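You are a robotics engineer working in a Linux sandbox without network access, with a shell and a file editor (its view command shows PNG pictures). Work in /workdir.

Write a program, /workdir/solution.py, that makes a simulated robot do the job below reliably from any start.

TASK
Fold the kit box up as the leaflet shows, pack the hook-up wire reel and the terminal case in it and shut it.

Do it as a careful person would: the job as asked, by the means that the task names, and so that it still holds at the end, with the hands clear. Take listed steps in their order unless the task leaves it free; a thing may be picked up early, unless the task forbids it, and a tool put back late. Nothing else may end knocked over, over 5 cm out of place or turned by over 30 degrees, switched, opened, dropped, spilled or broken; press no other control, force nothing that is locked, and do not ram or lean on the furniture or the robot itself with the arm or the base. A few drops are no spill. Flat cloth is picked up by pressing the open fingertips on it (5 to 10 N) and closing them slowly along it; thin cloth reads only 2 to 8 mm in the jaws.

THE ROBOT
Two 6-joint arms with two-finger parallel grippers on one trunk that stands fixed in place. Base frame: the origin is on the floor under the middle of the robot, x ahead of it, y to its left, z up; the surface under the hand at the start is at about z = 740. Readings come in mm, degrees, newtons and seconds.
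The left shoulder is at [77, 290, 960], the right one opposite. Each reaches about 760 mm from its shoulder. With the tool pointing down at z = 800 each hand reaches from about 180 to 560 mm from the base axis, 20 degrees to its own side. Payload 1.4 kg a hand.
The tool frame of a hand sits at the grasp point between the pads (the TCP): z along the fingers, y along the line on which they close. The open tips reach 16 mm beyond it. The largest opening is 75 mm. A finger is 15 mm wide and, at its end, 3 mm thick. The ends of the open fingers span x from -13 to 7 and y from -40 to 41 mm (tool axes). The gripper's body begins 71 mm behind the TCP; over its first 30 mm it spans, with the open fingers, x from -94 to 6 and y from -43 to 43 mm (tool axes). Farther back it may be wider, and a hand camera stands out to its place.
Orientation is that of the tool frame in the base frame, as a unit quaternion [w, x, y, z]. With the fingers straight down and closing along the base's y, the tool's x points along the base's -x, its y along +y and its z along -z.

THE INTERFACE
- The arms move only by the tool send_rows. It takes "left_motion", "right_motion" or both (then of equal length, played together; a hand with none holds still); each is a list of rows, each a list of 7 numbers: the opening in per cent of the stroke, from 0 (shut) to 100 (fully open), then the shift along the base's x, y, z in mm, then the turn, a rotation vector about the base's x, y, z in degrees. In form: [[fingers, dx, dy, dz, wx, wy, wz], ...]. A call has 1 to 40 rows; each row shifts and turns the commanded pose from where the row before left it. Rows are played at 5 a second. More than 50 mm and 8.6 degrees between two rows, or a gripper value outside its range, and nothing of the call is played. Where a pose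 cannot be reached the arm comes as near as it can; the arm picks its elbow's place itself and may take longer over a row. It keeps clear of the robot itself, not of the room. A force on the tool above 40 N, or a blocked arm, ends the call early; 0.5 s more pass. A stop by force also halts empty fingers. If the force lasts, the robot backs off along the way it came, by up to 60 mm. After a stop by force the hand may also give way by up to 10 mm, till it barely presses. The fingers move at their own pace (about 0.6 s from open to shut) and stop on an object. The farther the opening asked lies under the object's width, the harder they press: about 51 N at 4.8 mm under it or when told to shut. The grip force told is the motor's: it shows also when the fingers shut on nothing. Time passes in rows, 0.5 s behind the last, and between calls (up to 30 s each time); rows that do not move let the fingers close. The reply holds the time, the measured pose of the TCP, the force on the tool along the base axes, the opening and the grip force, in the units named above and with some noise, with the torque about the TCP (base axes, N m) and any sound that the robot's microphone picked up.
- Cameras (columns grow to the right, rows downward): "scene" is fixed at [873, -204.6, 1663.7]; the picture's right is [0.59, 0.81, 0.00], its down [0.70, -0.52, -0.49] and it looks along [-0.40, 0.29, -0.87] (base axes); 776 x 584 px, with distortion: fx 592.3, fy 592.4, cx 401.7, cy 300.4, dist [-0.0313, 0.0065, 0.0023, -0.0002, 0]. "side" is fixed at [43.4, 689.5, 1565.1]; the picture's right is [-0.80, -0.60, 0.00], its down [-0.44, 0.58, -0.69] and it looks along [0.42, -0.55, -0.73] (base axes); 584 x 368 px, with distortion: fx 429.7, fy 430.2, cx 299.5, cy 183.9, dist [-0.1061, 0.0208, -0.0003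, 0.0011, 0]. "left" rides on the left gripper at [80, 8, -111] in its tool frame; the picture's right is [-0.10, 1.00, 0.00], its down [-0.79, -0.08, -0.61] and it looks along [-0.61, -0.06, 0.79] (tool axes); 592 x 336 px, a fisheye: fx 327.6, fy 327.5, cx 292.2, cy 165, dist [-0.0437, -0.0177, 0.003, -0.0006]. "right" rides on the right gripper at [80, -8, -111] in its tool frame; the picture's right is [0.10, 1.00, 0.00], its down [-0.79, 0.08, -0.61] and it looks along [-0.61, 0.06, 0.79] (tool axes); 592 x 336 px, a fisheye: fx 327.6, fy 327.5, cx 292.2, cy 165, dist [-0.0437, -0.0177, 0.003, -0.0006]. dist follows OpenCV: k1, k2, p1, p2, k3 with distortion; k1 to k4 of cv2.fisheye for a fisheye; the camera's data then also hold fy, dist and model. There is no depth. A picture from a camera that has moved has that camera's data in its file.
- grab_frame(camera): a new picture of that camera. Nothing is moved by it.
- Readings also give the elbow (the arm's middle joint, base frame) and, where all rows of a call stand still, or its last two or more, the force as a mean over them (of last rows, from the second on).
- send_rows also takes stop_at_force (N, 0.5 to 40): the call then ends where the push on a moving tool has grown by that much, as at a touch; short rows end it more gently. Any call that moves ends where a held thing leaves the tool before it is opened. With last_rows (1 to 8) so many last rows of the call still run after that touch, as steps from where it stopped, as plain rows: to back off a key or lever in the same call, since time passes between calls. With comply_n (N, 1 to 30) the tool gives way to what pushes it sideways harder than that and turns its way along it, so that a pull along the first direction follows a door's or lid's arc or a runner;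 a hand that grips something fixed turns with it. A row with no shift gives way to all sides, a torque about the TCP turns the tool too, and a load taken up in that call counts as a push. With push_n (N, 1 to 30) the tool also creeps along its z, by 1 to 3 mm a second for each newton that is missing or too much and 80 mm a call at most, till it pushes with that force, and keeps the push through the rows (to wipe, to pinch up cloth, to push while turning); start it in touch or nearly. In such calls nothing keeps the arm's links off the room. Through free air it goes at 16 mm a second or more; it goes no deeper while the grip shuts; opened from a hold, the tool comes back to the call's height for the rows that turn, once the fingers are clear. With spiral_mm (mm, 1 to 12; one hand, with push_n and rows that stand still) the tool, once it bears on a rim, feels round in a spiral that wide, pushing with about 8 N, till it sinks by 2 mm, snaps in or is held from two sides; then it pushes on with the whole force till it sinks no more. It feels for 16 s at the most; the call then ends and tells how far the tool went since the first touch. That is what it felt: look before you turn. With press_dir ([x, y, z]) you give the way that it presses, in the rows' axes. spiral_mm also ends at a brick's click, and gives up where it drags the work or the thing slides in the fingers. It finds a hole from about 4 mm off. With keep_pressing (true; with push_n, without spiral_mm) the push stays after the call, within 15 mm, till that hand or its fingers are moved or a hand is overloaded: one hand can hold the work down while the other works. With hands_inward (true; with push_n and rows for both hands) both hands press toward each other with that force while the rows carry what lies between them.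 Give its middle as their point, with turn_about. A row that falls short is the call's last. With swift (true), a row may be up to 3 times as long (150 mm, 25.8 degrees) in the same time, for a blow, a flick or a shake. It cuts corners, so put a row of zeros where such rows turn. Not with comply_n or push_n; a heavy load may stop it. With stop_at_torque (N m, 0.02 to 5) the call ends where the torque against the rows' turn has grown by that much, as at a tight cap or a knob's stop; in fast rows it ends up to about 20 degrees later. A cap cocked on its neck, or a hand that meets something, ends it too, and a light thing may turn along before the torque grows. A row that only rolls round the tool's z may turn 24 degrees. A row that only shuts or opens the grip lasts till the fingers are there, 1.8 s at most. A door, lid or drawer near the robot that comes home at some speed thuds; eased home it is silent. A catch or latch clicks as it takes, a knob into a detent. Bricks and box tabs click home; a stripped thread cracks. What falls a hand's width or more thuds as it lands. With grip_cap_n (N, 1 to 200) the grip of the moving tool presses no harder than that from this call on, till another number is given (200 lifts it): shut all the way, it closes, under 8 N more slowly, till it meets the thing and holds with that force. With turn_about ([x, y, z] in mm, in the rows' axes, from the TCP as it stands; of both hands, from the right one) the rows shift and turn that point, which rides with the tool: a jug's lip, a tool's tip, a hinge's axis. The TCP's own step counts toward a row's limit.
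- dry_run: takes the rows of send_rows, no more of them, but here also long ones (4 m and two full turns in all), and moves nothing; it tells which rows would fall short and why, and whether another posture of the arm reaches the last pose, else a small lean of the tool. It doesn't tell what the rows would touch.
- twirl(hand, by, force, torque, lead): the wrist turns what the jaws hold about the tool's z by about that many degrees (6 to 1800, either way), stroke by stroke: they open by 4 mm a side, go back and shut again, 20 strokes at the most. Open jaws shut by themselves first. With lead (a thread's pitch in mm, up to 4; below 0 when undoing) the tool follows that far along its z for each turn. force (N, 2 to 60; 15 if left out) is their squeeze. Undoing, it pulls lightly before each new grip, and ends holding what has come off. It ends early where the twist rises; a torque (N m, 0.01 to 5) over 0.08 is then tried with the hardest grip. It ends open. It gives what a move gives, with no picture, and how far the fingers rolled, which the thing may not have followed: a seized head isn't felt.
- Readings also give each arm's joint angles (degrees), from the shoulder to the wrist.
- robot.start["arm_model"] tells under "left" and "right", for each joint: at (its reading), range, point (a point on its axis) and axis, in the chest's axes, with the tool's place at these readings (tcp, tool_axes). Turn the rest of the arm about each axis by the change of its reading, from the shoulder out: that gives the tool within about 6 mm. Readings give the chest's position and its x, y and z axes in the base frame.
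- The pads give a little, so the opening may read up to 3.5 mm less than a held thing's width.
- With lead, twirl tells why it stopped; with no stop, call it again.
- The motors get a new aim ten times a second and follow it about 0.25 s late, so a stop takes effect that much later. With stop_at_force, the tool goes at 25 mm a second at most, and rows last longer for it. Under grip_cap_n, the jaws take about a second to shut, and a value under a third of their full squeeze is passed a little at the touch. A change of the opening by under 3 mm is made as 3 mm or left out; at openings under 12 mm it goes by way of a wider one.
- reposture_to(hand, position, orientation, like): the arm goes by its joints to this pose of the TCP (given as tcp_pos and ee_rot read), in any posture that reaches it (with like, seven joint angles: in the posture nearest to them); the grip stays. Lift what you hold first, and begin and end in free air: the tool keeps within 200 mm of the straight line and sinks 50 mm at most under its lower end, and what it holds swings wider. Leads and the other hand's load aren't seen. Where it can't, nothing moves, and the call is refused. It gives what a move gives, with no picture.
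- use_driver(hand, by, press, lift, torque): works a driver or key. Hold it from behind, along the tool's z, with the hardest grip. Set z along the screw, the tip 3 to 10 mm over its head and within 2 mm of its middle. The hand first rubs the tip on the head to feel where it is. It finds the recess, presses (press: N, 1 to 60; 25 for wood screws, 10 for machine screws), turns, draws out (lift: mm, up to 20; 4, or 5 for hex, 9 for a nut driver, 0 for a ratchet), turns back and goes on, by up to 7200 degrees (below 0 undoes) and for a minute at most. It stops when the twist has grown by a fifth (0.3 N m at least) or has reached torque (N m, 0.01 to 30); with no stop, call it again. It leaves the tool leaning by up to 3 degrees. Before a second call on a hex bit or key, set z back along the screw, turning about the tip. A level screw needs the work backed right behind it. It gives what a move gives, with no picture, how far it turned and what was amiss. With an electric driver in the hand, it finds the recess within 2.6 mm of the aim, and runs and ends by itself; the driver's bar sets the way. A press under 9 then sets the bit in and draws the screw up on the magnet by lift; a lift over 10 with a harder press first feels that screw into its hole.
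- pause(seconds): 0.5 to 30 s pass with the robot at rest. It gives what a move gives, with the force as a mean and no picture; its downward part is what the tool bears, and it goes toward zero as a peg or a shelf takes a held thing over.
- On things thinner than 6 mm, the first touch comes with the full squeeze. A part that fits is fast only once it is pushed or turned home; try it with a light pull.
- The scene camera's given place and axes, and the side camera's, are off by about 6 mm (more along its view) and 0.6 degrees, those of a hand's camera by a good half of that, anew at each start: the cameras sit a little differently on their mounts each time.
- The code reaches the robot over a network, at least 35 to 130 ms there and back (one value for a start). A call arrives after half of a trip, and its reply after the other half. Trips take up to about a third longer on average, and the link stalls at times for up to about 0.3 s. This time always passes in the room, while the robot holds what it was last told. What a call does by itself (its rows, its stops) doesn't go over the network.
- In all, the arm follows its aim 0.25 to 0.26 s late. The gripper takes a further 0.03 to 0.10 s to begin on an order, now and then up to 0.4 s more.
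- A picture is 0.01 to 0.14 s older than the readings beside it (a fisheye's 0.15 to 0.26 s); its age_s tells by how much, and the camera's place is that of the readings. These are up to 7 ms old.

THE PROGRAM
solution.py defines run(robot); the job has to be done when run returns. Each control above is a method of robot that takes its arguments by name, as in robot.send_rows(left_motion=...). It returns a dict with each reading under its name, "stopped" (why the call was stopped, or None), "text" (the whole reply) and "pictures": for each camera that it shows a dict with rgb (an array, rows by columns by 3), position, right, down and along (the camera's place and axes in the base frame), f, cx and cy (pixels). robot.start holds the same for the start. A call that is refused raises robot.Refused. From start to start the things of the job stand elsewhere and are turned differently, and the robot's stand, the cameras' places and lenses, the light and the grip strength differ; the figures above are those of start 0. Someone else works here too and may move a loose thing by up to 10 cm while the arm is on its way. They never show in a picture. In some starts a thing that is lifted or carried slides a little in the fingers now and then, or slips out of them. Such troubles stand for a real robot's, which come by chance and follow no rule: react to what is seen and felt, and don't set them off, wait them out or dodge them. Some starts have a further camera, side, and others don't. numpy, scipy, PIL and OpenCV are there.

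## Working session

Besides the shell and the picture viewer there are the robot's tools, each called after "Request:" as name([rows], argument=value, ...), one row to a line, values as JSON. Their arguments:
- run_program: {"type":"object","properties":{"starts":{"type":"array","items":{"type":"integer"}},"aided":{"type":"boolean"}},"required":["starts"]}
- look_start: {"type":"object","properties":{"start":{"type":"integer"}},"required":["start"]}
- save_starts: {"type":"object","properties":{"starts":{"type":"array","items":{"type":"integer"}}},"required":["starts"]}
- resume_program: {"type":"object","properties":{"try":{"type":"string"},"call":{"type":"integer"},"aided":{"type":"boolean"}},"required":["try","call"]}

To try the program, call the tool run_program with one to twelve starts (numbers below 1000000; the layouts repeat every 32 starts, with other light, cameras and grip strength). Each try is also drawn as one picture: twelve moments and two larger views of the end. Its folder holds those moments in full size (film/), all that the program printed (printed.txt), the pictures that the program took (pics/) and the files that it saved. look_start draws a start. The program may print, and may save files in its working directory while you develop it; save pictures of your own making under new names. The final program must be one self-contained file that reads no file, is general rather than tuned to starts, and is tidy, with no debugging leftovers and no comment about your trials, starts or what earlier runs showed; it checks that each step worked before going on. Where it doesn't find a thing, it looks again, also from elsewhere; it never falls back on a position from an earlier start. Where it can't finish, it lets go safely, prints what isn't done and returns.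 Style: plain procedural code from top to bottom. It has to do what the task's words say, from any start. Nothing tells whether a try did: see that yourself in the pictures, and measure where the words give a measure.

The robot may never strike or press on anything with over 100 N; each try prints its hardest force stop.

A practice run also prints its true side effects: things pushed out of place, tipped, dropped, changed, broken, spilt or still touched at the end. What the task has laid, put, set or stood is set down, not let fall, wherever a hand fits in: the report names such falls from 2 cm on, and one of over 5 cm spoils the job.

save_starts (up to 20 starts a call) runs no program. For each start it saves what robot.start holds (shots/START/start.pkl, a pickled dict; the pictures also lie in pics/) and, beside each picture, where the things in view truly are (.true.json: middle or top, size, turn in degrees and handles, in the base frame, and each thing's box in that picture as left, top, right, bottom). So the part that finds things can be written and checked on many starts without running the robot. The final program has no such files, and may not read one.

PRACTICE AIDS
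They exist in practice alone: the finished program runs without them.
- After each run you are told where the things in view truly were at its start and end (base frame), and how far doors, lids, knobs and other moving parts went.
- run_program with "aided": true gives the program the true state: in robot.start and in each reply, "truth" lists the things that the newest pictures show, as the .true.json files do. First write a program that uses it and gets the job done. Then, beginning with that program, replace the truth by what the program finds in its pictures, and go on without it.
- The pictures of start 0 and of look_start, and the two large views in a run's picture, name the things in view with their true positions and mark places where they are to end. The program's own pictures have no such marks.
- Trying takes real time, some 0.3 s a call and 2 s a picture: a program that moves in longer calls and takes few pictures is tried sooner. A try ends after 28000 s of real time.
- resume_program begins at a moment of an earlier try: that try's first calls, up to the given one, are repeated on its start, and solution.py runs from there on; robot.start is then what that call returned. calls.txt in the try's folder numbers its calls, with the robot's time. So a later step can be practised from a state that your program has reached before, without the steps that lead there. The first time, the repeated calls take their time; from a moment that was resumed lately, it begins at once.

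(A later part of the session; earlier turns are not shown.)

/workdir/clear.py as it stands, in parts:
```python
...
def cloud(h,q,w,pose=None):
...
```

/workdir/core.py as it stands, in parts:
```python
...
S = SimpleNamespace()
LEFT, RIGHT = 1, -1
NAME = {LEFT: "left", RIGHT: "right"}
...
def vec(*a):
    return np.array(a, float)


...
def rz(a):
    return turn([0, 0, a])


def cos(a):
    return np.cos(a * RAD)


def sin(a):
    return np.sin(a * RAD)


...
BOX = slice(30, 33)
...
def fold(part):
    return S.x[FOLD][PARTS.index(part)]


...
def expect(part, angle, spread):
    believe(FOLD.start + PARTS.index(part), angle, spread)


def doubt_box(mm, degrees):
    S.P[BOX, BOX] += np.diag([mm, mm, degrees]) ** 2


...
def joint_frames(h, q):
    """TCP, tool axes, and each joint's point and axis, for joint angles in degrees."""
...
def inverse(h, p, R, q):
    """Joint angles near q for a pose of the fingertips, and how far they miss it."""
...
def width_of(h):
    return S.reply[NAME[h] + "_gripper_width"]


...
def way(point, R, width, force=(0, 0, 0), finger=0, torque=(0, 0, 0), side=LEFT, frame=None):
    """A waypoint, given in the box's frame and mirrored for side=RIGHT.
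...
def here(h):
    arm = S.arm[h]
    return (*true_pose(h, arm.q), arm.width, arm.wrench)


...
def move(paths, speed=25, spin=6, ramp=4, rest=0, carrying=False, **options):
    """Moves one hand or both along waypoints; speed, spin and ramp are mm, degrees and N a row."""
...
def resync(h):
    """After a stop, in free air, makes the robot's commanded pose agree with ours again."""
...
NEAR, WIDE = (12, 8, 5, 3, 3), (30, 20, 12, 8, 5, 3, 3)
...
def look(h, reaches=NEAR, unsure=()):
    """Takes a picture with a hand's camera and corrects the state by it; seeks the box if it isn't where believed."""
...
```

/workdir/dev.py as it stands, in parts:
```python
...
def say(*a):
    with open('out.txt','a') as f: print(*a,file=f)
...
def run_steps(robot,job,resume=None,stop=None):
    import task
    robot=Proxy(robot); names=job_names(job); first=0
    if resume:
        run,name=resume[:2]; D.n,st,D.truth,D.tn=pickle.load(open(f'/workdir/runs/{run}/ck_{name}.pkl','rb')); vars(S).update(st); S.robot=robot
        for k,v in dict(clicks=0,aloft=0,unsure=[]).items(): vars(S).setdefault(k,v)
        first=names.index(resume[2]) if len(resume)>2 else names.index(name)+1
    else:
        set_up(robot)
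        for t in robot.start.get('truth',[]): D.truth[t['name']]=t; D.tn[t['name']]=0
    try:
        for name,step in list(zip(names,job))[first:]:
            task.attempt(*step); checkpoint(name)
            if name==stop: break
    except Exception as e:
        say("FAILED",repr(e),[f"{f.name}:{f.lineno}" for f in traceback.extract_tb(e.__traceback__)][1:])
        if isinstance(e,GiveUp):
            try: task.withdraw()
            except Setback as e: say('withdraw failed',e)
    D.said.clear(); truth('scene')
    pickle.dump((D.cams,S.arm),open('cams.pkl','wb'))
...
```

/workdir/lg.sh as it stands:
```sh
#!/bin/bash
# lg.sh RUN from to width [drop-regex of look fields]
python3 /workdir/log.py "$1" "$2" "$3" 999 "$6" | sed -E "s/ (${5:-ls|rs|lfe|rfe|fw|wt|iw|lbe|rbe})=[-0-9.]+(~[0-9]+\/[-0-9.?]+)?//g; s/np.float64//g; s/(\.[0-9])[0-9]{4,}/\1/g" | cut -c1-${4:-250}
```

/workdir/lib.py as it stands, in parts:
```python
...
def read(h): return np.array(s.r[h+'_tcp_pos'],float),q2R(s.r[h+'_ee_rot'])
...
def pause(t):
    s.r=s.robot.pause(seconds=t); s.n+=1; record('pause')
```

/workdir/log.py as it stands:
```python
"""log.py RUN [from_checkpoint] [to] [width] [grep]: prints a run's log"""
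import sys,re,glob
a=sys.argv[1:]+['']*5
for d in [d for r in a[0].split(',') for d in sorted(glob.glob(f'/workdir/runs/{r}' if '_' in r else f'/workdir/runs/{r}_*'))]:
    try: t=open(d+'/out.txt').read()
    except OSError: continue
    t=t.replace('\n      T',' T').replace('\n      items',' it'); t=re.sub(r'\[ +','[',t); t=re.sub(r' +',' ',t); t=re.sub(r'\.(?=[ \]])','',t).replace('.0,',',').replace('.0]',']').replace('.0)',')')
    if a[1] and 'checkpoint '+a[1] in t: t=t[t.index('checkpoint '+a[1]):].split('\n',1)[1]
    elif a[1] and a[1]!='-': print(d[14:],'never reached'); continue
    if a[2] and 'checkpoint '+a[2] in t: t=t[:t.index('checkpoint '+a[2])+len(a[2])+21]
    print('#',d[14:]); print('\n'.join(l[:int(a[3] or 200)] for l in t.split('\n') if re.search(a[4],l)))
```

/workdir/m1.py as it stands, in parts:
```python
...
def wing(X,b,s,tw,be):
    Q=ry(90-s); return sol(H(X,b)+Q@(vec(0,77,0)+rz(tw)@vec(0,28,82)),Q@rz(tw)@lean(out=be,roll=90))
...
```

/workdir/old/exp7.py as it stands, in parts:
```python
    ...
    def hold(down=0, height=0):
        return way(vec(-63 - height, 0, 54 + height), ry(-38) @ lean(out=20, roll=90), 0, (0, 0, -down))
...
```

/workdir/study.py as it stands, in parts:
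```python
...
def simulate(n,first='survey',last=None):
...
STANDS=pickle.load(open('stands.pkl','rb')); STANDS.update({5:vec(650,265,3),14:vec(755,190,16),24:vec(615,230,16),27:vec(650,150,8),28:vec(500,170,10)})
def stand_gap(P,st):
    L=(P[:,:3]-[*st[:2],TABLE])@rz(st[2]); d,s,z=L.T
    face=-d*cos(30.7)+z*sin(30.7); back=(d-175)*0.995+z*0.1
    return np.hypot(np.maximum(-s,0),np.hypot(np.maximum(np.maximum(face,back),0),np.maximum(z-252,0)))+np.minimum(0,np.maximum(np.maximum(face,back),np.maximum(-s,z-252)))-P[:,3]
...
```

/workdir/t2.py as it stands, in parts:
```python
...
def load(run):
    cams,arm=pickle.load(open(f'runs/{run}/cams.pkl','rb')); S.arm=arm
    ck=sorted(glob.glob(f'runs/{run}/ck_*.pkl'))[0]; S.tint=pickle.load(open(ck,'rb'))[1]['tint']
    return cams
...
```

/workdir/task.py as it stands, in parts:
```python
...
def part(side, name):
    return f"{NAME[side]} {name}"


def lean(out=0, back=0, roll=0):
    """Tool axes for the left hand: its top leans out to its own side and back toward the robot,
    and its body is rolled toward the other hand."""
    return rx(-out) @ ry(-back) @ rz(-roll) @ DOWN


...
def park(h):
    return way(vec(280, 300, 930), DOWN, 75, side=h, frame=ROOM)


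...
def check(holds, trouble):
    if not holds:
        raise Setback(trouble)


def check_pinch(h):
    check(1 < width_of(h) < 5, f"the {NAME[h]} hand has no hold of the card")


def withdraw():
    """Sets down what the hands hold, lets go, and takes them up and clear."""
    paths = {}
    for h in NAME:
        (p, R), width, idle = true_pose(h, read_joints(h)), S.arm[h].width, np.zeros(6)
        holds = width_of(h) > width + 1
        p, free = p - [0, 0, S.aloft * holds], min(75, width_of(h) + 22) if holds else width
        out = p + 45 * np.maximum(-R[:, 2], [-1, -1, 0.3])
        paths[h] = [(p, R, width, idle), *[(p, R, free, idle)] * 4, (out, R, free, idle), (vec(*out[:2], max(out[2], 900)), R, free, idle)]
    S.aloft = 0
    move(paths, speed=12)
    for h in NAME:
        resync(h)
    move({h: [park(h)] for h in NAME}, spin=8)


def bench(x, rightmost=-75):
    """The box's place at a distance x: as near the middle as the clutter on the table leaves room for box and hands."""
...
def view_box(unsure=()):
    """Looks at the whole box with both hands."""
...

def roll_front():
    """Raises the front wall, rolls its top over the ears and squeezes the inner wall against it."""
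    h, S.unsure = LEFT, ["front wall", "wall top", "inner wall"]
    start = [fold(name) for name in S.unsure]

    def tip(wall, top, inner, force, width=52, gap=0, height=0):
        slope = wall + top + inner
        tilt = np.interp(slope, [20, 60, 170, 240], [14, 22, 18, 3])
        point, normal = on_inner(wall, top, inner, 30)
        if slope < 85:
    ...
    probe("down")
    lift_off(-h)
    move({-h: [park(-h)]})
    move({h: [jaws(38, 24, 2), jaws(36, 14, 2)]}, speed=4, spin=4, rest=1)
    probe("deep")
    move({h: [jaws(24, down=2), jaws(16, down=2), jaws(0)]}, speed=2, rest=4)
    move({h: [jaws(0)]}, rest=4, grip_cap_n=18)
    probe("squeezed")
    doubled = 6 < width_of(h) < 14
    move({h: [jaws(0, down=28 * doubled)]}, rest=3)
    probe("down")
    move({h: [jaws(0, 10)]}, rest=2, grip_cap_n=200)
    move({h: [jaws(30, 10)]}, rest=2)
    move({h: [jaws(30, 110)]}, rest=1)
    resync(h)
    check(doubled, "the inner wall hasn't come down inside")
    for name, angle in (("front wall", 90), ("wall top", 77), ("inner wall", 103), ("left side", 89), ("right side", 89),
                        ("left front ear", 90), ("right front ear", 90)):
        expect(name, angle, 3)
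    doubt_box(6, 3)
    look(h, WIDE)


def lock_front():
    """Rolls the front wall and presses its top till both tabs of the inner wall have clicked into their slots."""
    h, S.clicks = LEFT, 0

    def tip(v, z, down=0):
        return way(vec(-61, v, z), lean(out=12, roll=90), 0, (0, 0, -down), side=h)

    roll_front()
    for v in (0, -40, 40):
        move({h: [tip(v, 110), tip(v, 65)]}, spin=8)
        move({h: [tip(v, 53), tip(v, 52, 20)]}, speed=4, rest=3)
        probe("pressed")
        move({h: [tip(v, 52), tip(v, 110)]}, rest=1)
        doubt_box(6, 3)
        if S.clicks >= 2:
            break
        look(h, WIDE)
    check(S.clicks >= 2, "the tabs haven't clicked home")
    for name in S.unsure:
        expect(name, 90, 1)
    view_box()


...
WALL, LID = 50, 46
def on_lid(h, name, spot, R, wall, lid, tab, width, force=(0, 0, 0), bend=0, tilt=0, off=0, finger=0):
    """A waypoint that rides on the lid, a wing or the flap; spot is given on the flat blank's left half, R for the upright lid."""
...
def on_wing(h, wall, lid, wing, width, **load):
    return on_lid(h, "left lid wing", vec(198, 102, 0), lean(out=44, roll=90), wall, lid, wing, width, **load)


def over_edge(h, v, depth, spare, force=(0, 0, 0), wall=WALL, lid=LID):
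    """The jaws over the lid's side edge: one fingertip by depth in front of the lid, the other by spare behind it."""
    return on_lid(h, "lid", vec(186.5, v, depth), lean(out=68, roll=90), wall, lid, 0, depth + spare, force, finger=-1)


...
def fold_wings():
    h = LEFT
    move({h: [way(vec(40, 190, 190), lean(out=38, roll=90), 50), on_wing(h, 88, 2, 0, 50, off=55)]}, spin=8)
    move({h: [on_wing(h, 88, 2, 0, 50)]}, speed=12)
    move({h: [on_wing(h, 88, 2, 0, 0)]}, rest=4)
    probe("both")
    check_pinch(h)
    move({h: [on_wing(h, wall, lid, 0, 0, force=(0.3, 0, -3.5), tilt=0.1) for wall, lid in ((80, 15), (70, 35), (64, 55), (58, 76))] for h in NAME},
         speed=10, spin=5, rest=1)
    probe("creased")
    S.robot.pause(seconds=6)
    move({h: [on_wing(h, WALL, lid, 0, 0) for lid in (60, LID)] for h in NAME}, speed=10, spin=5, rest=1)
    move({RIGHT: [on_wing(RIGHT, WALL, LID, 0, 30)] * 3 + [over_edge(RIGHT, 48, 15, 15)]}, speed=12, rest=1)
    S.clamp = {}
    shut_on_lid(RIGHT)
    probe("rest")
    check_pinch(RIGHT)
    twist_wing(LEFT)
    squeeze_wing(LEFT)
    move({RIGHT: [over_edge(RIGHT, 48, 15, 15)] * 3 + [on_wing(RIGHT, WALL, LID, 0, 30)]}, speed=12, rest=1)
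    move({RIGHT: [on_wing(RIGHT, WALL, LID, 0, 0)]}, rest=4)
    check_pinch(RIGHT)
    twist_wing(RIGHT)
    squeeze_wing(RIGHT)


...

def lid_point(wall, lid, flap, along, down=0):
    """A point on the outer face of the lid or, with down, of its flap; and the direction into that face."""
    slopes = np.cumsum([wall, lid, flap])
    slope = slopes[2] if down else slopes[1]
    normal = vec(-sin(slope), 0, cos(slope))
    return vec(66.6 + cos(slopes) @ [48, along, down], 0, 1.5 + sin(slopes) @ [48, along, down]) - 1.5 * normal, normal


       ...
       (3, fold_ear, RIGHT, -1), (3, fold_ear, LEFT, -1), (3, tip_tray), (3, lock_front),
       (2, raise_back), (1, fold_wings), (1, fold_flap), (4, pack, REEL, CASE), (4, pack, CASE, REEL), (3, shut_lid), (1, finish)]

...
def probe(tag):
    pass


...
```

```bash
cd /workdir; ./lg.sh 061_start27 fold_earLb finish 250 'lbe|rbe' | grep -v "^\s*items" | tail -62
```

```text
[253] look r 253/393 off0.00 box [428 -14 2] err [-9 -1 1] ls=86~0/83.3 rs=86~0/84.1 rfe=88~1/83.1
== checkpoint fold_earRf call 254 t=439.1 cpu=35
[260] held l: tip[-20.3 51.1 31 ] lag[8.7 -0.3 2 ] F[-1.1 -0.2 -0.1] w0.0 T lfe=151.5 ls=85.6 rfe=83.0 rs=84.1
[267] look l 283/393 off0.01 box [427.8 -12.6 1.2] err [-9.2 0.4 0.2] ls=87~0/83.7 rs=86~0/84.1 lfe=89~0/89.1 rfe=90~1/83.0
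== checkpoint fold_earLf call 268 t=475.9 cpu=35
[271] look r 97/227 off0.00 box [427 -13.4 1.3] err [-10 -0.4 0.3] ls=86~0/83.7 rs=86~0/84.1 rfe=90~0/83.0
[274] tipped r: tip[-52.9 -79.5 26.8] lag[5.2 3.1 -1 ] F[0.7 0.9 10.9] w2.1 T fw=45.2 lfe=88.2 ls=83.6 rfe=82.2 box=(420, -13, 789, 0, 45)
[279] look r 153/297 off0.00 box [452.8 -14.2 -0.7] err [-7.2 -0.2 0.3] ls=86~0/83.6 rs=86~0/84.1 lfe=90~0/88.2 rfe=90~0/82.2 fw=19~1/19.7
== checkpoint tip_tray call 279 t=496.1 cpu=36
[284] (88, 8, 8, 2.7, 26) l: tip[-79.6 22.5 76.5] lag[-2.6 0.5 -4.8] F[-2.9 0.5 0.3] w26.2 T fw=90.6 iw=5.1 lfe=90.6 rfe=90.6 rs=82.4 wt=6.3 box=(461, -14, 741, -1, 0)
[286] (90, 35, 12, 4.2) l: tip[-72 22.1 66.8] lag[-2.7 0.1 -3.3] F[-4.8 1.2 4.6] w52.2 T fw=92.3 iw=12.8 lfe=109.6 rfe=106.6 wt=33.9
[288] (90, 68, 19, 4.2, 52, 3) l: tip[-63.9 20.5 53.2] lag[-3.9 -1.5 3.4] F[-4.3 1.8 8.8] w52.2 T iw=17.5 lfe=106.7 rfe=104.9 wt=60.2
[290] back 0 l: tip[-62 21.6 50.3] lag[-5.8 -0.4 11 ] F[-5.6 3.6 15.1] w52.2 T iw=36.4 lfe=105.4 rfe=104.2 rs=83.3 wt=53.7
[292] back 12 l: tip[-63.8 19 50.5] lag[4.3 -3 11.1] F[-0.2 0.9 10.7] w52.4 T wt=54.7
[294] back -2 l: tip[-61.7 21.4 49.5] lag[-7.5 -0.6 10.2] F[-5.3 3.2 15.5] w52.2 T fw=91.6 iw=37.7 ls=84.3 rs=84.2 wt=55.5
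[296] back 18 l: tip[-64.3 18.8 48.8] lag[9.8 -3.2 9.5] F[1.1 0.7 8.8] w52.7 T wt=56.5
[298] back 0 l: tip[-62.1 21.3 47.9] lag[-5.9 -0.7 8.6] F[-5.1 3.2 14 ] w52.2 T iw=39.9 ls=85.3 rs=85.2
[300] back 18 l: tip[-64.5 18.8 47.8] lag[9.6 -3.2 8.5] F[2.4 1.4 7.3] w52.7 T rfe=103.5 wt=57.6
[302] back 0 l: tip[-62.2 21.4 46.9] lag[-6.1 -0.6 7.6] F[-4.3 3.1 12.3] w52.2 T iw=41.5 lfe=104.7 ls=86.2 rs=86.0
[304] down l: tip[-65.7 21.1 23.6] lag[-5.3 -0.9 -2.9] F[1.3 0.4 4 ] w40.0 T fw=88.5 iw=54.5 lfe=89.5 ls=90.0 rfe=89.5 rs=90.0 wt=97.2
[308] deep l: tip[-58 26.2 13.5] lag[-7.5 4.2 -0.5] F[-0.3 0.1 2.7] w35.2 T fw=89.4 iw=49.7 lfe=90.3 box=(457, -13, 741, 0, 0)
[311] squeezed l: tip[-59.3 22.8 13 ] lag[3.7 0.8 -1 ] F[1.5 -1.2 -1.5] w9.0 T iw=107.6 lfe=89.6 ls=88.4 rs=88.4 wt=72.6 box=(467, -17, 742, -1, 0)
[313] !! ['heard: click, click', 'stopped in row 10 (left hand): the force on the tool passed its limit at 40 N (the readings are from after the stop); the commanded pose is now the measured one']
[313] SETBACK stopped in row 10 (left hand): the force on the tool passed its limit at 40 N (the readings are from after the stop); the commanded pose is now the measured one ['lock_front:561', 'roll_front:540', 'move:344'] T iw=99.4 wt=81.1
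[319] look l 192/264 off0.05 box [456.3 -16.2 -1.1] err [-9.7 -1.2 -0.1] ls=86~0/88.8 rs=86~0/88.8 fw=60~5/89.5 wt=0~5/80.9 iw=0~5/98.2
[320] look r 196/257 off0.04 box [455.8 -16.8 -1.2] err [-10.2 -1.8 -0.2] ls=86~0/88.8 rs=86~0/88.8 fw=60~5/89.5 wt=0~5/80.9 iw=0~5/98.2
[325] (88, 8, 8, 2.7, 26) l: tip[-63.3 23.3 86.4] lag[13.6 1.3 5.1] F[-0.6 -0.1 -0.8] w26.0 T iw=98.2 box=(466, -15, 741, -1, 0)
[327] (90, 35, 12, 4.2) l: tip[-62.7 29.4 64 ] lag[6.6 7.4 -6.1] F[-1.6 0.6 0.2] w51.8 T 
[329] (90, 68, 19, 4.2, 52, 3) l: tip[-78.8 37 29 ] lag[-18.8 15 -20.8] F[-2 0.3 0.5] w51.8 T 
[331] back 0 l: tip[-79 37.2 18.7] lag[-22.8 15.2 -20.6] F[-0.2 0.1 0.7] w51.8 T 
[333] down l: tip[-77.5 33.3 14.3] lag[-17.1 11.3 -12.3] F[1.3 -0.1 2.4] w40.7 T 
[337] deep l: tip[-57 27.3 7.4] lag[-6.5 5.3 -6.6] F[0.2 0.7 0.9] w37.5 T box=(461, -16, 741, 0, 0)
[340] squeezed l: tip[-64.3 25.7 10.9] lag[-1.3 3.7 -3.1] F[0.9 -0.3 -0.9] w9.2 T wt=81.8 box=(466, -17, 742, -1, 0)
[342] down T 
[347] look l 107/144 off0.00 box [458 -22.8 -1.3] err [-8 -5.8 -0.3] ls=88~1/88.8 rs=87~1/88.8 lfe=90~3/89.6 rfe=90~3/89.6 fw=90~3/89.5 wt=77~3/81.6 iw=103~3/97.5
[349] pressed T iw=88.4 ls=89.3 rs=89.3 wt=90.7 box=(466, -17, 741, -1, 0)
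[352] look l 90/125 off0.00 box [458.8 -21.2 -1.4] err [-7.2 -4.2 -0.4] ls=88~1/89.4 rs=87~1/89.4 lfe=90~3/89.6 rfe=90~3/89.6 fw=90~3/89.4 wt=77~3/90.9 iw=103~3/88.2
[354] pressed T fw=90.5 iw=86.7 lfe=90.3 rfe=90.2 wt=92.4 box=(466, -17, 742, -1, 0)
[357] look l 84/117 off0.00 box [459.1 -21.6 -1.5] err [-6.9 -4.6 -0.5] ls=88~1/89.6 rs=87~1/89.6 lfe=90~3/89.6 rfe=90~3/89.6 fw=90~2/89.4 wt=77~3/92.6 iw=103~3/86.5
[359] pressed T fw=89.7 wt=94.2
[362] look l 114/168 off0.00 box [456.7 -21.6 -1.5] err [-8.3 -5.6 -0.5] ls=88~1/89.8 rs=87~0/89.8 lfe=90~3/89.6 rfe=90~3/89.6 fw=90~2/89.4 wt=77~3/94.1 iw=103~3/85.1
[362] SETBACK the tabs haven't clicked home ['lock_front:571', 'check:37'] T iw=85.1 lfe=89.6 box=(465, -16, 742, -1, 0)
[367] look l 201/271 off0.00 box [454.1 -17.5 -1.2] err [-10.9 -1.5 -0.2] ls=88~1/89.8 rs=87~0/89.8 lfe=88~1/89.6 rfe=89~1/89.6 fw=94~2/89.4 wt=75~4/94.1 iw=77~4/85.1
[368] look r 216/322 off0.00 box [454.2 -17.8 -1.4] err [-10.8 -1.8 -0.4] ls=88~1/89.8 rs=88~0/89.8 lfe=87~1/89.6 rfe=88~1/89.6 fw=95~1/89.4 wt=76~4/94.1 iw=78~4/85.1
[373] (88, 8, 8, 2.7, 26) l: tip[-51.2 20.4 53.2] lag[5 -1.6 28.7] F[1.5 3.1 12.2] w26.0 T box=(465, -17, 741, -1, 0)
[375] (90, 35, 12, 4.2) l: tip[-82.6 25.1 25 ] lag[-13.4 3.1 1.1] F[2.6 -0.7 2 ] w51.8 T iw=86.2 box=(465, -16, 741, -1, 0)
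[377] (90, 68, 19, 4.2, 52, 3) l: tip[-82.8 25.2 23.6] lag[-10.7 3.2 -0.3] F[3.2 -0.3 1.6] w51.8 T wt=93.5
[379] back 0 l: tip[-79.3 33.7 17.3] lag[-23.1 11.7 -22 ] F[1.8 -1.4 -0.8] w51.8 T 
[381] down l: tip[-78.1 32.5 14.1] lag[-17.7 10.5 -12.4] F[0.2 1.5 2.1] w40.2 T box=(464, -16, 741, -1, 0)
[385] deep l: tip[-58.1 28.1 5.5] lag[-7.6 6.1 -8.5] F[-0.8 1.6 1.6] w37.0 T wt=92.4 box=(458, -16, 741, 0, 0)
[388] squeezed l: tip[-65.4 26.9 9.8] lag[-2.4 4.9 -4.2] F[0.3 -1.1 -0.4] w9.0 T iw=88.8 box=(463, -19, 745, -1, 1)
[390] down T fw=90.4 box=(459, -16, 741, -1, 0)
[395] look l 104/142 off0.00 box [457.3 -23 -1.5] err [-7.7 -6 -0.5] ls=89~1/89.7 rs=88~1/89.7 lfe=90~3/89.6 rfe=90~3/89.6 fw=90~3/89.4 wt=77~3/90.4 iw=103~3/88.7
[397] pressed T iw=85.0 wt=94.1 box=(465, -17, 741, -1, 0)
[400] look l 88/123 off0.00 box [458.2 -21.8 -1.6] err [-5.8 -4.8 -0.6] ls=89~1/89.8 rs=88~1/89.8 lfe=90~3/89.6 rfe=90~3/89.6 fw=90~3/89.4 wt=77~3/94.0 iw=103~3/85.1
[402] pressed T fw=89.5 wt=94.8 box=(464, -17, 741, -1, 0)
[405] look l 82/117 off0.00 box [457.7 -22.1 -1.8] err [-6.3 -5.1 -0.8] ls=89~1/89.8 rs=88~1/89.8 lfe=90~3/89.6 rfe=90~3/89.6 fw=90~3/89.4 wt=77~3/94.7 iw=103~3/84.4
[407] pressed T iw=84.3
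[410] look l 112/165 off0.00 box [456 -21.9 -1.8] err [-7 -5.9 -0.8] ls=89~1/89.8 rs=88~0/89.8 lfe=90~3/89.6 rfe=90~3/89.6 fw=90~3/89.4 wt=77~3/94.8 iw=103~3/84.3
[410] SETBACK the tabs haven't clicked home ['lock_front:571', 'check:37'] T box=(463, -16, 742, -1, 0)
FAILED GiveUp('it went wrong too often') ['attempt:838'] T fw=89.4 iw=84.3 lfe=89.6 ls=89.8 rfe=89.6 rs=89.8 wt=94.8 box=(463, -16, 742, -1, 0)
```

```bash
cd /workdir; for s in 0 5 16; do ./lg.sh 061_start$s tip_tray lock_front 210 'lbe|rbe' | grep -E "back|down|deep|squeezed|pressed|!!|look|68, 19"; done
```

```text
[234] (90, 68, 19, 4.2, 52, 3) l: tip[-61.4 21.5 51.2] lag[-1.4 -0.5 1.4] F[-1.9 1.9 7 ] w52.4 T iw=22.8 lfe=98.6 rfe=98.6 wt=63.7
[236] back 0 l: tip[-65.5 22.8 32.7] lag[-9.4 0.8 -6.6] F[0.5 -0.5 4.8] w52.4 T fw=90.1 iw=46.3 lfe=92.9 ls=88.6 rfe=92.9 rs=88.6 wt=83.7
[238] down l: tip[-68.1 21.7 24.9] lag[-7.7 -0.3 -1.6] F[2.1 0.1 3.2] w40.3 T fw=88.5 iw=55.3 lfe=89.5 ls=90.0 rfe=89.5 rs=90.0 wt=96.7
[242] deep l: tip[-60.6 25.4 14.3] lag[-10.1 3.4 0.3] F[-1.7 -0.1 3 ] w34.4 T iw=51.0 box=(439, -20, 741, 0, 0)
[245] squeezed l: tip[-62.4 23.9 14.1] lag[0.6 1.9 0.1] F[0.6 0.1 -1.5] w9.0 T fw=89.8 iw=106.1 ls=88.5 rs=88.5 wt=74.1 box=(449, -23, 742, -2, 0)
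[247] !! ['heard: click, click']
[247] down T iw=98.4 wt=82.2 box=(448, -22, 742, -2, 0)
[252] look l 114/157 off0.00 box [458.3 -21.6 -1 ] err [9.3 0.4 1 ] ls=88~1/88.8 rs=88~1/88.8 lfe=90~3/89.6 rfe=90~3/89.6 fw=90~3/89.5 wt=77~3/81.9 iw=103~3/97.1
[254] pressed T iw=88.1 ls=89.3 rs=89.3 wt=91.1 box=(449, -22, 741, -2, 0)
[258] look l 212/264 off0.00 box [455.6 -15.8 -1 ] err [6.6 6.2 1 ] ls=88~1/89.4 rs=88~1/89.4 lfe=88~1/89.6 rfe=89~2/89.6 fw=90~1/89.4 wt=90~1/91.3 iw=90~1/87.8
[259] look r 207/314 off0.00 box [455.2 -16.9 -1.3] err [6.2 5.1 0.7] ls=88~1/89.4 lfe=87~1/89.6 rfe=88~1/89.6 fw=90~1/89.4 wt=90~1/91.3 iw=90~1/87.8
[216] (90, 68, 19, 4.2, 52, 3) l: tip[-56 22.4 49 ] lag[4 0.4 -0.8] F[-1 1 4.5] w51.8 T lfe=98.0 ls=86.8 rfe=98.0 rs=86.8 wt=75.8
[218] back 0 l: tip[-57.2 24 37 ] lag[-1.1 2 -2.3] F[0.2 -0.2 5.3] w52.1 T fw=89.5 iw=16.7 lfe=92.0 ls=90.3 rfe=92.1 rs=90.3 wt=97.8
[220] down l: tip[-64.3 22.7 27.7] lag[-3.9 0.7 1.2] F[1.3 0.2 6.4] w40.6 T iw=50.2 lfe=90.9 rfe=91.0
[224] deep l: tip[-52.5 23.9 16 ] lag[-2 1.9 2 ] F[-0.4 0.3 4.1] w35.0 T fw=88.7 iw=48.8 lfe=89.5 rfe=89.5 wt=96.7 box=(451, -43, 741, -1, 0)
[227] squeezed l: tip[-59.8 22.8 16.6] lag[3.2 0.8 2.6] F[1.1 -0.5 0.1] w8.9 T fw=89.9 iw=108.5 ls=88.4 rs=88.4 wt=71.7 box=(457, -43, 742, -1, 1)
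[229] !! ['heard: click, click']
[229] down T bw=-1.0 iw=99.5 wt=81.0 box=(456, -43, 742, -1, 1)
[234] look l 113/153 off0.00 box [460.6 -46.9 -0.4] err [4.6 -2.9 0.6] ls=89~1/88.8 rs=88~1/88.8 lfe=90~3/89.6 rfe=90~3/89.6 fw=90~3/89.5 wt=77~3/80.9 iw=103~3/98.1
[236] pressed T bw=-0.1 iw=87.8 ls=89.4 rs=89.4 wt=91.4 box=(456, -44, 742, -1, 0)
[240] look l 215/286 off0.00 box [457.2 -39.9 -0.4] err [1.2 3.1 0.6] ls=89~1/89.5 rs=88~1/89.5 lfe=88~1/89.6 rfe=89~1/89.6 fw=90~1/89.4 wt=90~1/91.7 iw=90~1/87.4
[241] look r 196/310 off0.00 box [456.6 -41.1 -0.8] err [0.6 1.9 0.2] ls=88~1/89.5 lfe=87~1/89.6 rfe=88~1/89.6 fw=91~1/89.4 wt=90~1/91.7 iw=90~1/87.4
[260] (90, 68, 19, 4.2, 52, 3) l: tip[-55.8 21.8 53.2] lag[4.2 -0.2 3.4] F[0.1 -0.3 5.2] w52.1 T iw=20.5 lfe=98.6 rfe=98.6 rs=84.2 wt=62.2
[262] back 0 l: tip[-60.3 24.1 33 ] lag[-4.1 2.1 -6.3] F[1.5 -0.5 3.4] w52.1 T fw=87.5 iw=27.7 lfe=89.7 ls=89.8 rfe=89.8 rs=89.8 wt=95.8
[264] down l: tip[-63.1 23.2 27.7] lag[-2.7 1.2 1.2] F[1 1 4.9] w40.2 T fw=88.3 iw=47.1 wt=97.5
[268] deep l: tip[-54.6 24 16 ] lag[-4.1 2 2 ] F[-0.8 1.2 4.6] w34.3 T iw=49.6 box=(457, -10, 741, -1, 0)
[271] squeezed l: tip[-60.2 22.8 16.4] lag[2.8 0.8 2.4] F[1.8 -0.4 0.4] w8.8 T bw=-1.0 fw=89.9 iw=107.6 ls=88.5 rs=88.5 wt=72.6 box=(463, -11, 743, -1, 1)
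[273] !! ['heard: click, click']
[273] down T iw=99.2 wt=81.3 box=(462, -10, 742, -1, 1)
[278] look l 111/152 off0.00 box [457.8 -16.1 -1.3] err [-4.2 -6.1 -0.3] ls=88~1/88.8 rs=88~1/88.8 lfe=90~3/89.6 rfe=90~3/89.6 fw=91~3/89.5 wt=77~3/81.2 iw=103~3/97.9
[280] pressed T bw=-0.1 iw=88.6 ls=89.2 rs=89.2 wt=90.5 box=(462, -10, 742, -1, 0)
[284] look l 209/261 off0.00 box [455 -11.5 -1.2] err [-7 -1.5 -0.2] ls=88~1/89.3 lfe=88~1/89.6 rfe=89~1/89.6 fw=90~1/89.4 wt=90~1/90.7 iw=90~1/88.5
[285] look r 214/303 off0.00 box [454.7 -12 -1.4] err [-7.3 -2 -0.4] ls=88~1/89.3 lfe=87~1/89.6 rfe=89~1/89.6 fw=90~1/89.4 wt=90~1/90.7 iw=90~1/88.5
```

```bash
cd /workdir; cat > t3.py <<'E'
import study
from study import *
from task import *
G=simulate(0,last='raise_back')
q0={h:S.arm[h].q.copy() for h in NAME}
for by in (-55,-15,30):
  S.x[BOX]=375,by,0
  for out in (44,60,75):
    o=[]
    for wall,lid,off in ((20,0,50),(20,0,0),(46,0,50),(46,0,0),(88,2,0),(58,76,0)):
        r=[];C={}
        for h in NAME:
            w=on_lid(h,"left lid wing",vec(198,102,0),lean(out=out,roll=90),wall,lid,0,40,off=off)
            q,m=inverse(h,w[0],w[1],q0[h]); C[h]=clear.cloud(h,q,40)
            lim=np.minimum(q-S.arm[h].range[:,0],S.arm[h].range[:,1]-q).min(); P=joint_frames(h,q)[2]
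            r.append((round(m),round(lim),round(np.linalg.norm(P[3]-P[1])),round((C[h][:,2]-C[h][:,3]).min()-740),round(stand_gap(C[h][::3],STANDS[28]).min())))
        r=np.array(r); o.append(f'{wall}:m{r[:,0].max()} l{r[:,1].min()} e{r[:,2].max()} z{r[:,3].min()} s{r[:,4].min()}')
    print(by,out,' | '.join(o))
E
python3 t3.py
```

```text
-55 44 20:m210 l-34 e516 z46 s-40 | 20:m181 l-34 e516 z36 s-36 | 46:m124 l-31 e516 z87 s-3 | 46:m105 l-28 e516 z68 s1 | 88:m0 l38 e396 z129 s103 | 58:m0 l20 e206 z83 s138
-55 60 20:m182 l-36 e515 z44 s-53 | 20:m158 l-35 e515 z36 s-50 | 46:m98 l-34 e515 z77 s-25 | 46:m77 l-29 e515 z62 s-28 | 88:m0 l28 e379 z106 s80 | 58:m0 l24 e200 z82 s95
-55 75 20:m147 l-39 e515 z27 s-65 | 20:m129 l-36 e515 z18 s-73 | 46:m76 l-40 e515 z45 s-49 | 46:m57 l-32 e515 z36 s-53 | 88:m0 l13 e387 z65 s61 | 58:m0 l10 e231 z54 s58
-15 44 20:m210 l-32 e516 z45 s-44 | 20:m183 l-32 e516 z37 s-40 | 46:m121 l-28 e516 z87 s-9 | 46:m100 l-24 e515 z68 s-12 | 88:m0 l44 e389 z129 s97 | 58:m0 l21 e188 z83 s132
-15 60 20:m179 l-34 e515 z44 s-54 | 20:m157 l-32 e515 z36 s-52 | 46:m94 l-30 e515 z77 s-26 | 46:m74 l-23 e515 z62 s-31 | 88:m0 l29 e369 z106 s74 | 58:m0 l23 e188 z82 s89
-15 75 20:m141 l-36 e515 z26 s-60 | 20:m124 l-31 e515 z20 s-66 | 46:m67 l-36 e515 z46 s-45 | 46:m46 l-22 e515 z36 s-56 | 88:m0 l13 e359 z65 s55 | 58:m0 l16 e209 z54 s52
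30 44 20:m212 l-35 e516 z45 s-46 | 20:m187 l-34 e516 z37 s-45 | 46:m122 l-27 e515 z87 s-13 | 46:m102 l-24 e515 z68 s-18 | 88:m0 l42 e391 z129 s91 | 58:m0 l21 e194 z83 s125
30 60 20:m177 l-33 e515 z43 s-54 | 20:m158 l-31 e515 z35 s-53 | 46:m90 l-26 e515 z77 s-26 | 46:m71 l-20 e515 z62 s-32 | 88:m0 l28 e372 z106 s68 | 58:m0 l23 e192 z82 s83
30 75 20:m135 l-30 e515 z24 s-58 | 20:m117 l-22 e515 z18 s-62 | 46:m70 l-43 e515 z45 s-40 | 46:m51 l-33 e515 z36 s-50 | 88:m0 l13 e369 z65 s48 | 58:m0 l13 e214 z54 s45
```

```bash
cd /workdir; cp task.py old/task_061.py; cp core.py old/core_061.py; python3 - <<'E'
s=open('task.py').read()
a=s.index('def over_edge('); b=s.index('def lid_point(')
new='''def over_edge(h, v, depth, spare, force=(0, 0, 0), wall=WALL):
    """The jaws over the lid's side edge: one fingertip by depth in front of the lid, the other by spare behind it."""
    return on_lid(h, "lid", vec(186.5, v, depth), lean(out=68, roll=90), wall, LID, 0, depth + spare, force, finger=-1)


def pinch(h, jaws):
    """Takes hold of the card's edge; jaws gives the waypoint for an opening and a distance off."""
    move({h: [jaws(50, 75)]}, spin=8)
    move({h: [jaws(50, 0)]}, speed=12)
    move({h: [jaws(0, 0)]}, rest=4)
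    probe("pinched")
    check_pinch(h)


def let_go(*hands):
    """Opens the jaws and draws them back along the fingers."""
    poses = {h: here(h)[:2] for h in hands}
    move({h: [(p - off * R[:, 2], R, 30, np.zeros(6)) for off in (0, 0, 0, 60)] for h, (p, R) in poses.items()}, speed=15)


def braced(h, path, **options):
    """Moves a hand while the other stays where it is and bears the reaction."""
    p, R, width, _ = here(-h)
    move({h: path, -h: [(p, R, width, -np.r_[load[:3], load[3:] + np.cross((at - p) / 1000, load[:3])]) for at, _, _, load in path]}, **options)


def view_lid():
    expect("back wall", 44, 4)
    expect("lid", 44, 4)
    view_box()


def raise_back():
    """The left hand holds the tray by a side; the right one reaches under the lid, swings it up and keeps hold of a wing."""
    h, start = RIGHT, fold("back wall")

    def holder(width, height=0, down=0):
        return way(vec(-28, 81.5, 24 + height), lean(back=20), width, (0, 0, -down), side=-h)

    def hook(wall, push, off=0, height=0):
        slope = wall + 3 * push
        R = rz(np.interp(slope, [0, 45, 90], [30, 20, 0])) @ lean(out=np.interp(slope, [0, 45, 90], [120, 85, 45]), roll=90)
        p, *rest = on_lid(h, "left lid wing", vec(200, 117, -1.5), R, wall, 3 * push, 2 * push, 45, push * vec(-sin(slope), 0, cos(slope)),
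                          off=off - 18, finger=1)
        return (p + [0, 0, height], *rest)

    move({h: [park(h)], -h: [holder(26, 100)]}, spin=8)
    move({-h: [holder(26, 45)]}, rest=1)
    look(-h)
    move({-h: [holder(26)]}, speed=10)
    move({-h: [holder(0)]}, rest=4)
    check_pinch(-h)
    lifted, flat = holder(0, 15), start < 12
    S.x[BOX], S.aloft = bench(375, -55), 45 if flat else 12
    move({-h: [lifted, holder(0, S.aloft + 3)]}, speed=10, rest=1, carrying=True)
    probe("lifted")
    if flat:
        move({h: [hook(0, 0, off=40, height=110), hook(0, 0, off=40, height=40)]}, spin=8)
        move({h: [hook(0, 0, off=35, height=18), hook(0, 0, off=10, height=26), hook(0, 0, height=36)]}, speed=10, rest=1)
        probe("under")
        move({h: [hook(5, 1.5, height=26), hook(14, 2.6)], -h: [holder(0, 26), holder(0)]}, speed=6)
    else:
        move({-h: [holder(0)], h: [hook(start - 5, 0, off=45, height=60)]}, speed=10, spin=8)
        move({h: [hook(start - 5, 0, off=45), hook(start - 5, 0)]}, speed=10)
    S.aloft = 0
    move({-h: [holder(0, down=10)]}, rest=1)
    move({h: [hook(wall, 2) for wall in (31, 38, 45, 56, 63, 70, 76, 81, 86) if wall > start]}, speed=12, rest=1)
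    probe("up")
    move({h: [on_wing(h, 89, 2, 0, 10, finger=1, force=(-2, 0, 0)), on_wing(h, 90, 2, 0, 0, force=(-1, 0, -2))]}, speed=4, rest=4)
    probe("pinched")
    check_pinch(h)
    move({-h: [holder(0), holder(26), holder(26), holder(26, 10), way(vec(-50, 130, 150), lean(out=15, back=15), 50, side=-h)]}, rest=1)
    expect("back wall", 88, 3)
    expect("lid", 2, 3)
    doubt_box(3, 2)
    look(-h, WIDE)


def crease_lid():
    """Raises the back wall and bends the lid forward by both wings, so that it will stand upright."""
    S.unsure = ["back wall", "lid"]
    if fold("lid") < 35:
        raise_back()
        move({LEFT: [way(vec(40, 190, 190), lean(out=38, roll=90), 50)]}, spin=8)
        pinch(LEFT, lambda width, off: on_wing(LEFT, 88, 2, 0, width, off=off))
        move({h: [on_wing(h, wall, lid, 0, 0, force=(0.3, 0, -3.5), tilt=0.1) for wall, lid in ((80, 15), (70, 35), (64, 55), (58, 76))]
              for h in NAME}, speed=10, spin=5, rest=1)
        probe("creased")
        S.robot.pause(seconds=6)
        move({h: [on_wing(h, wall, lid, 0, 0) for wall, lid in ((50, 60), (45, 45))] for h in NAME}, speed=10, spin=5, rest=1)
        let_go(LEFT, RIGHT)
        probe("let go")
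        view_lid()
    check(fold("back wall") > 33 and fold("lid") > 33, "the lid doesn't stand up")


def hold_flap(h, spot, out):
    """Pinches the lid's flap and draws the box to its place; gives the waypoints of that hold."""
    def jaws(wall, lid, flap, width=0, **load):
        return on_lid(h, "lid flap", vec(*spot, 0), lean(out=out, roll=90), wall, lid, flap, width, **load)

    rest = [fold(name) for name in ("back wall", "lid", "lid flap")]
    pinch(h, lambda width, off: jaws(*rest, width, off=off))
    S.x[BOX] = bench(375, -55)
    move({h: [jaws(WALL, LID, rest[2])]}, speed=6, spin=3, rest=1)
    return jaws


def twist_wing(h, start):
    """Pinches a wing and twists it over as far as the fingers allow."""
    pinch(h, lambda width, off: on_wing(h, WALL, LID, start, width, off=off))
    braced(h, [on_wing(h, WALL, LID, a, 0, bend=0.16) for a in np.linspace(start, 126, 10)[1:]], rest=1)
    probe("twisted")
    S.robot.pause(seconds=6)
    braced(h, [on_wing(h, WALL, LID, a, 0) for a in (111, 93, 75)])
    let_go(h)


def squeeze_wing(h):
    """Sweeps a wing into the jaws and squeezes it toward the lid, so far that it will spring back to a right angle."""
    move({h: [over_edge(h, 135, 27, 16), over_edge(h, 102, 27, 16)]}, spin=8, rest=1)
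    probe("regrip")
    braced(h, [over_edge(h, v, 27, spare, (back, -push, 0))
               for v, spare, push, back in ((88, 16, 0.5, 0), (78, 16, 2, 0), (68, 12, 3, 0.5), (54, 4, 3, 1))], speed=5, rest=1)
    probe("swept")
    braced(h, [over_edge(h, 50, 20, 1.5, (0, -1, 0)), over_edge(h, 48, 13, 1.5)], speed=3, rest=4, grip_cap_n=15)
    probe(f"squeezed {S.reply[NAME[h] + '_gripper_force']}")
    check(width_of(h) < 19, "the wing hasn't gone into the jaws")


def unclamp(h):
    move({h: [over_edge(h, *stage) for stage in ((48, 18, 5), (54, 28, 8), (70, 32, 14), (90, 32, 14), (135, 32, 14))]},
         speed=10, rest=1, grip_cap_n=200)
    resync(h)


def fold_wing(h):
    name = part(h, "lid wing")
    S.unsure = [name]
    if fold(name) < 88:
        hold_flap(-h, (245, 45), 78)
        if fold(name) < 65:
            twist_wing(h, fold(name))
        squeeze_wing(h)
        unclamp(h)
        let_go(-h)
        probe("let go")
        expect(name, 92, 8)
        view_lid()
    check(fold(name) > 85, f"the {name} doesn't stay in")


def fold_flap():
    """Leans the lid back and twists its flap forward; on the way back the box is set where it is to be packed and shut."""
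    h, S.unsure = LEFT, ["lid flap"]

    def swing(to, walls, angles, torque):
        start, paths = S.x[BOX].copy(), {h: [], -h: []}
        for t in np.linspace(0, 1, 8)[1:]:
            S.x[BOX], wall = start + (to - start) * t, np.interp(t, [0, 1], walls)
            prop = 12 * torque * vec(sin(wall + LID), 0, -cos(wall + LID))
            paths[h].append(jaws(wall, LID, np.interp(t, [0, 1], angles), bend=torque, force=prop))
            paths[-h].append(over_edge(-h, 48, 13, 1.5, -prop, wall))
        move(paths, spin=5, rest=1)

    if fold("lid flap") < 55:
        jaws = hold_flap(h, (250, 12), 40)
        squeeze_wing(-h)
        swing(vec(320, -40, -3), (WALL, 8), (fold("lid flap"), 116), 0.22)
        probe("twisted")
        S.robot.pause(seconds=6)
        swing(bench(408, -25), (8, WALL), (116, 68), 0)
        probe("back")
        unclamp(-h)
        let_go(h)
        probe("let go")
        move({h: [jaws(WALL, LID, 20, 30, off=110)]}, spin=8)
        expect("lid flap", 66, 6)
        view_lid()
    check(fold("lid flap") > 52, "the lid's flap doesn't stay bent")


'''
s=s[:a]+new+s[b:]
s=s.replace('(2, raise_back), (1, fold_wings), (1, fold_flap),','(3, crease_lid), (3, fold_wing, LEFT), (3, fold_wing, RIGHT), (3, fold_flap),\n      ')
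# lock_front
s=s.replace('''    doubled = 6 < width_of(h) < 14
    move({h: [jaws(0, down=28 * doubled)]}, rest=3)
    probe("down")
    move({h: [jaws(0, 10)]}, rest=2, grip_cap_n=200)
    move({h: [jaws(30, 10)]}, rest=2)
    move({h: [jaws(30, 110)]}, rest=1)
    resync(h)
    check(doubled, "the inner wall hasn't come down inside")
    for name, angle in (("front wall", 90), ("wall top", 77), ("inner wall", 103), ("left side", 89), ("right side", 89),
                        ("left front ear", 90), ("right front ear", 90)):
        expect(name, angle, 3)
    doubt_box(6, 3)
''','''    check(6 < width_of(h) < 14, "the inner wall hasn't come down inside")
    for name, angle in (("front wall", 90), ("wall top", 80), ("inner wall", 100), ("left side", 89), ("right side", 89),
                        ("left front ear", 90), ("right front ear", 90)):
        expect(name, angle, 3)
    for down in (17, 21, 25, 28):
        move({h: [jaws(0, down=down)]}, ramp=3, rest=2)
        probe(f"down {down}")
        if S.clicks >= 2:
            break
    move({h: [jaws(0, 10)]}, rest=2, grip_cap_n=200)
    move({h: [jaws(30, 10)]}, rest=2)
    move({h: [jaws(30, 110)]}, rest=1)
    resync(h)
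    doubt_box(6, 3)
''')
s=s.replace('''    h, S.clicks = LEFT, 0

    def tip(v, z, down=0):''','''    h = LEFT

    def tip(v, z, down=0):''')
s=s.replace('''    roll_front()
    for v in (0, -40, 40):''','''    if not S.clicks or fold("wall top") + fold("inner wall") < 140:
        S.clicks = 0
        roll_front()
    for v in (0, -40, 40):''')
s=s.replace('''        p, free = p - [0, 0, S.aloft * holds], min(75, width_of(h) + 22) if holds else width
''','''        p, free = p - [0, 0, S.aloft * holds], 75 if width_of(h) > 6 else 24 if holds else width
''')
s=s.replace('''    move({h: [park(h)] for h in NAME}, spin=8)


def bench''','''    move({h: [park(h)] for h in NAME}, spin=8, grip_cap_n=200)


def bench''')
open('task.py','w').write(s)
E
sed -i "s/last='raise_back'/last='crease_lid'/" t3.py; python3 study.py "[0,5,16,28]" finish 2>&1 | tail
```

```text
0 -15.0 -15.0 [] fold_flap:lim(11, 'l', 4) shut_lid:gap21
5 -15.0 -15.0 [] fold_wingL:lim(10, 'r', 5) fold_wingR:lim(11, 'l', 5) shut_lid:gap21
16 -15.0 -15.0 [] fold_wingL:lim(10, 'r', 5) shut_lid:gap23,ext(-500, 'r')
28 -15.0 -15.0 [] fold_wingR:lim(10, 'l', 5) fold_flap:lim(11, 'l', 4) shut_lid:gap21
```

```bash
cd /workdir; python3 - <<'E'
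s=open('dev.py').read()
s=s.replace('''    if resume:
''','''    if resume is None and robot.start['time']>1:
        import glob
        for f in sorted(glob.glob('/workdir/runs/0[6-9]*/ck_*.pkl')+glob.glob('/workdir/runs/1*/ck_*.pkl'),key=os.path.getmtime):
            n,st=pickle.load(open(f,'rb'))[:2]
            if abs(st['reply']['time']-robot.start['time'])<0.8 and max(np.abs(np.subtract(st['reply'][k],robot.start[k])).max() for k in('left_tcp_pos','right_tcp_pos'))<1: resume=(f.split('/')[-2],f.split('ck_')[-1][:-4])
        say('resumed',resume)
    if resume:
''')
open('dev.py','w').write(s)
E
grep checkpoint runs/061_start5/out.txt | tail -3; cat solution.py
```

```text
== checkpoint tip_tray call 207 t=411.1 cpu=30
== checkpoint lock_front call 241 t=466.2 cpu=32
== checkpoint raise_back call 259 t=498.6 cpu=32
import sys; sys.path.insert(0,'/workdir')
from dev import *
import task
hook(task)
def run(robot):
    run_steps(robot,task.JOB)
```

Request:
resume_program(try="061_start5", call=241, aided=true)

```text
start 5: the program crashed; ended at 467 s after 0 calls; force stops 0; side effects: none; picture: runs/062_start5/film.png
truly, at the start (base frame, mm): kit box middle [433.0, 45.0, 741.0], turned -103.0 degrees; hook-up wire reel middle [353.0, -128.0, 749.0], turned -95.0 degrees; kit box inside top [434.0, 45.0, 743.0], turned -103.0 degrees; terminal case middle [318.0, 271.0, 749.0], turned -81.0 degrees; kit box right front ear middle [319.0, -37.0, 741.0], turned to -0.0 degrees (shut 90.0, open 0.0); kit box right side middle [409.0, -58.0, 741.0], turned to -0.0 degrees (shut 90.0, open 0.0); kit box front wall middle [344.0, 65.0, 741.0], turned to -0.0 degrees (shut 90.0, open 0.0); kit box wall top middle [317.0, 72.0, 741.0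], turned to -0.0 degrees (shut 90.0, open 0.0); kit box right back ear middle [497.0, -78.0, 741.0], turned to 0.0 degrees (shut 90.0, open 0.0); kit box inner wall middle [291.0, 78.0, 741.0], turned to 0.0 degrees (shut 90.0, open 0.0); kit box left front ear middle [366.0, 169.0, 741.0], turned to -0.0 degrees (shut 90.0, open 0.0); kit box back wall middle [521.0, 25.0, 741.0], turned to -0.0 degrees (shut 90.0, open 0.0); kit box left side middle [456.0, 148.0, 741.0], turned to -0.0 degrees (shut 90.0, open 0.0); kit box right lid wing middle [586.0, -87.0, 741.0], turned to 0.0 degrees (shut 90.0, open 0.0); kit box lid middle [604.0, 6.0, 741.0], turned to -0.0 degrees (shut 90.0, open 0.0); kit box left back ear middle [544.0, 128.0, 741.0], turned to 0.0 degrees (shut 90.0, open 0.0)
truly, at the end (base frame, mm): kit box middle [456.0, -43.0, 742.0], turned -91.0 degrees; hook-up wire reel middle [298.0, -288.0, 749.0], turned -109.0 degrees; kit box inside top [458.0, -44.0, 743.0], turned -91.0 degrees; terminal case middle [318.0, 271.0, 749.0], turned -81.0 degrees; kit box left front ear middle [393.0, 10.0, 766.0], turned to 89.6 degrees (shut 90.0, open 0.0); kit box right front ear middle [392.0, -95.0, 766.0], turned to 89.6 degrees (shut 90.0, open 0.0); kit box wall top middle [392.0, -43.0, 789.0], turned to 91.7 degrees (shut 90.0, open 0.0); kit box right side middle [455.0, -125.0, 766.0], turned to 89.5 degrees (shut 90.0, open 0.0); kit box left side middle [457.0, 38.0, 766.0], turned to 89.5 degrees (shut 90.0, open 0.0); kit box front wall middle [389.0, -43.0, 766.0], turned to 89.4 degrees (shut 90.0, open 0.0); kit box inner wall middle [396.0, -43.0, 766.0], turned to 87.4 degrees (shut 90.0, open 0.0); kit box right back ear middle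 [521.0, -99.0, 766.0], turned to 85.5 degrees (shut 90.0, open 0.0); kit box left back ear middle [521.0, 11.0, 766.0], turned to 86.5 degrees (shut 90.0, open 0.0); kit box back wall middle [547.0, -44.0, 742.0], turned to -0.1 degrees (shut 90.0, open 0.0); kit box right lid wing middle [634.0, -140.0, 742.0], turned to 0.0 degrees (shut 90.0, open 0.0); kit box left lid wing middle [636.0, 50.0, 742.0], turned to 0.2 degrees (shut 90.0, open 0.0)
truly, parts that move: kit box right front ear turns from 90 (shut) to 0 (open) degrees: -0 at the start, -17.1 to 151.6 on the way, 89.6 at the end; kit box right side turns from 90 (shut) to 0 (open) degrees: -0 at the start, -0 to 142.3 on the way, 89.5 at the end; kit box front wall turns from 90 (shut) to 0 (open) degrees: -0 at the start, -0 to 91.2 on the way, 89.4 at the end; kit box wall top turns from 90 (shut) to 0 (open) degrees: -0 at the start, -0 to 98 on the way, 91.7 at the end; kit box right back ear turns from 90 (shut) to 0 (open) degrees: 0 at the start, -17 to 146.5 on the way, 85.5 at the end; kit box inner wall turns from 90 (shut) to 0 (open) degrees: 0 at the start, 0 to 108.6 on the way, 87.4 at the end; kit box left front ear turns from 90 (shut) to 0 (open) degrees: -0 at the start, -17.2 to 149.6 on the way, 89.6 at the end; kit box back wall turns from 90 (shut) to 0 (open) degrees: -0 at the start, -1 to 0.2 on the way, -0.1 at the end
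Traceback (most recent call last):
  File "solution.py", line 6, in run
    run_steps(robot,task.JOB)
    ~~~~~~~~~^^^^^^^^^^^^^^^^
  File "/workdir/dev.py", line 61, in run_steps
    run,name=resume[:2]; D.n,st,D.truth,D.tn=pickle.load(open(f'/workdir/runs/{run}/ck_{name}.pkl','rb')); vars(S).update(st); S.robot=robot
                                                         ~~~~^^^^^^^^^^^^^^^^^^^^^^^^^^^^^^^^^^^^^^^^^^^
FileNotFoundError: [Errno 2] No such file or directory: '/workdir/runs/061_start5/ck_front.pkl'
```

```bash
cd /workdir; sed -i "s/f.split('ck_')\[-1\]\[:-4\]/f.split('\/')[-1][3:-4]/" dev.py; grep -n "resume=(f" dev.py | cut -c200-
```

```text
2],f.split('/')[-1][3:-4])
```

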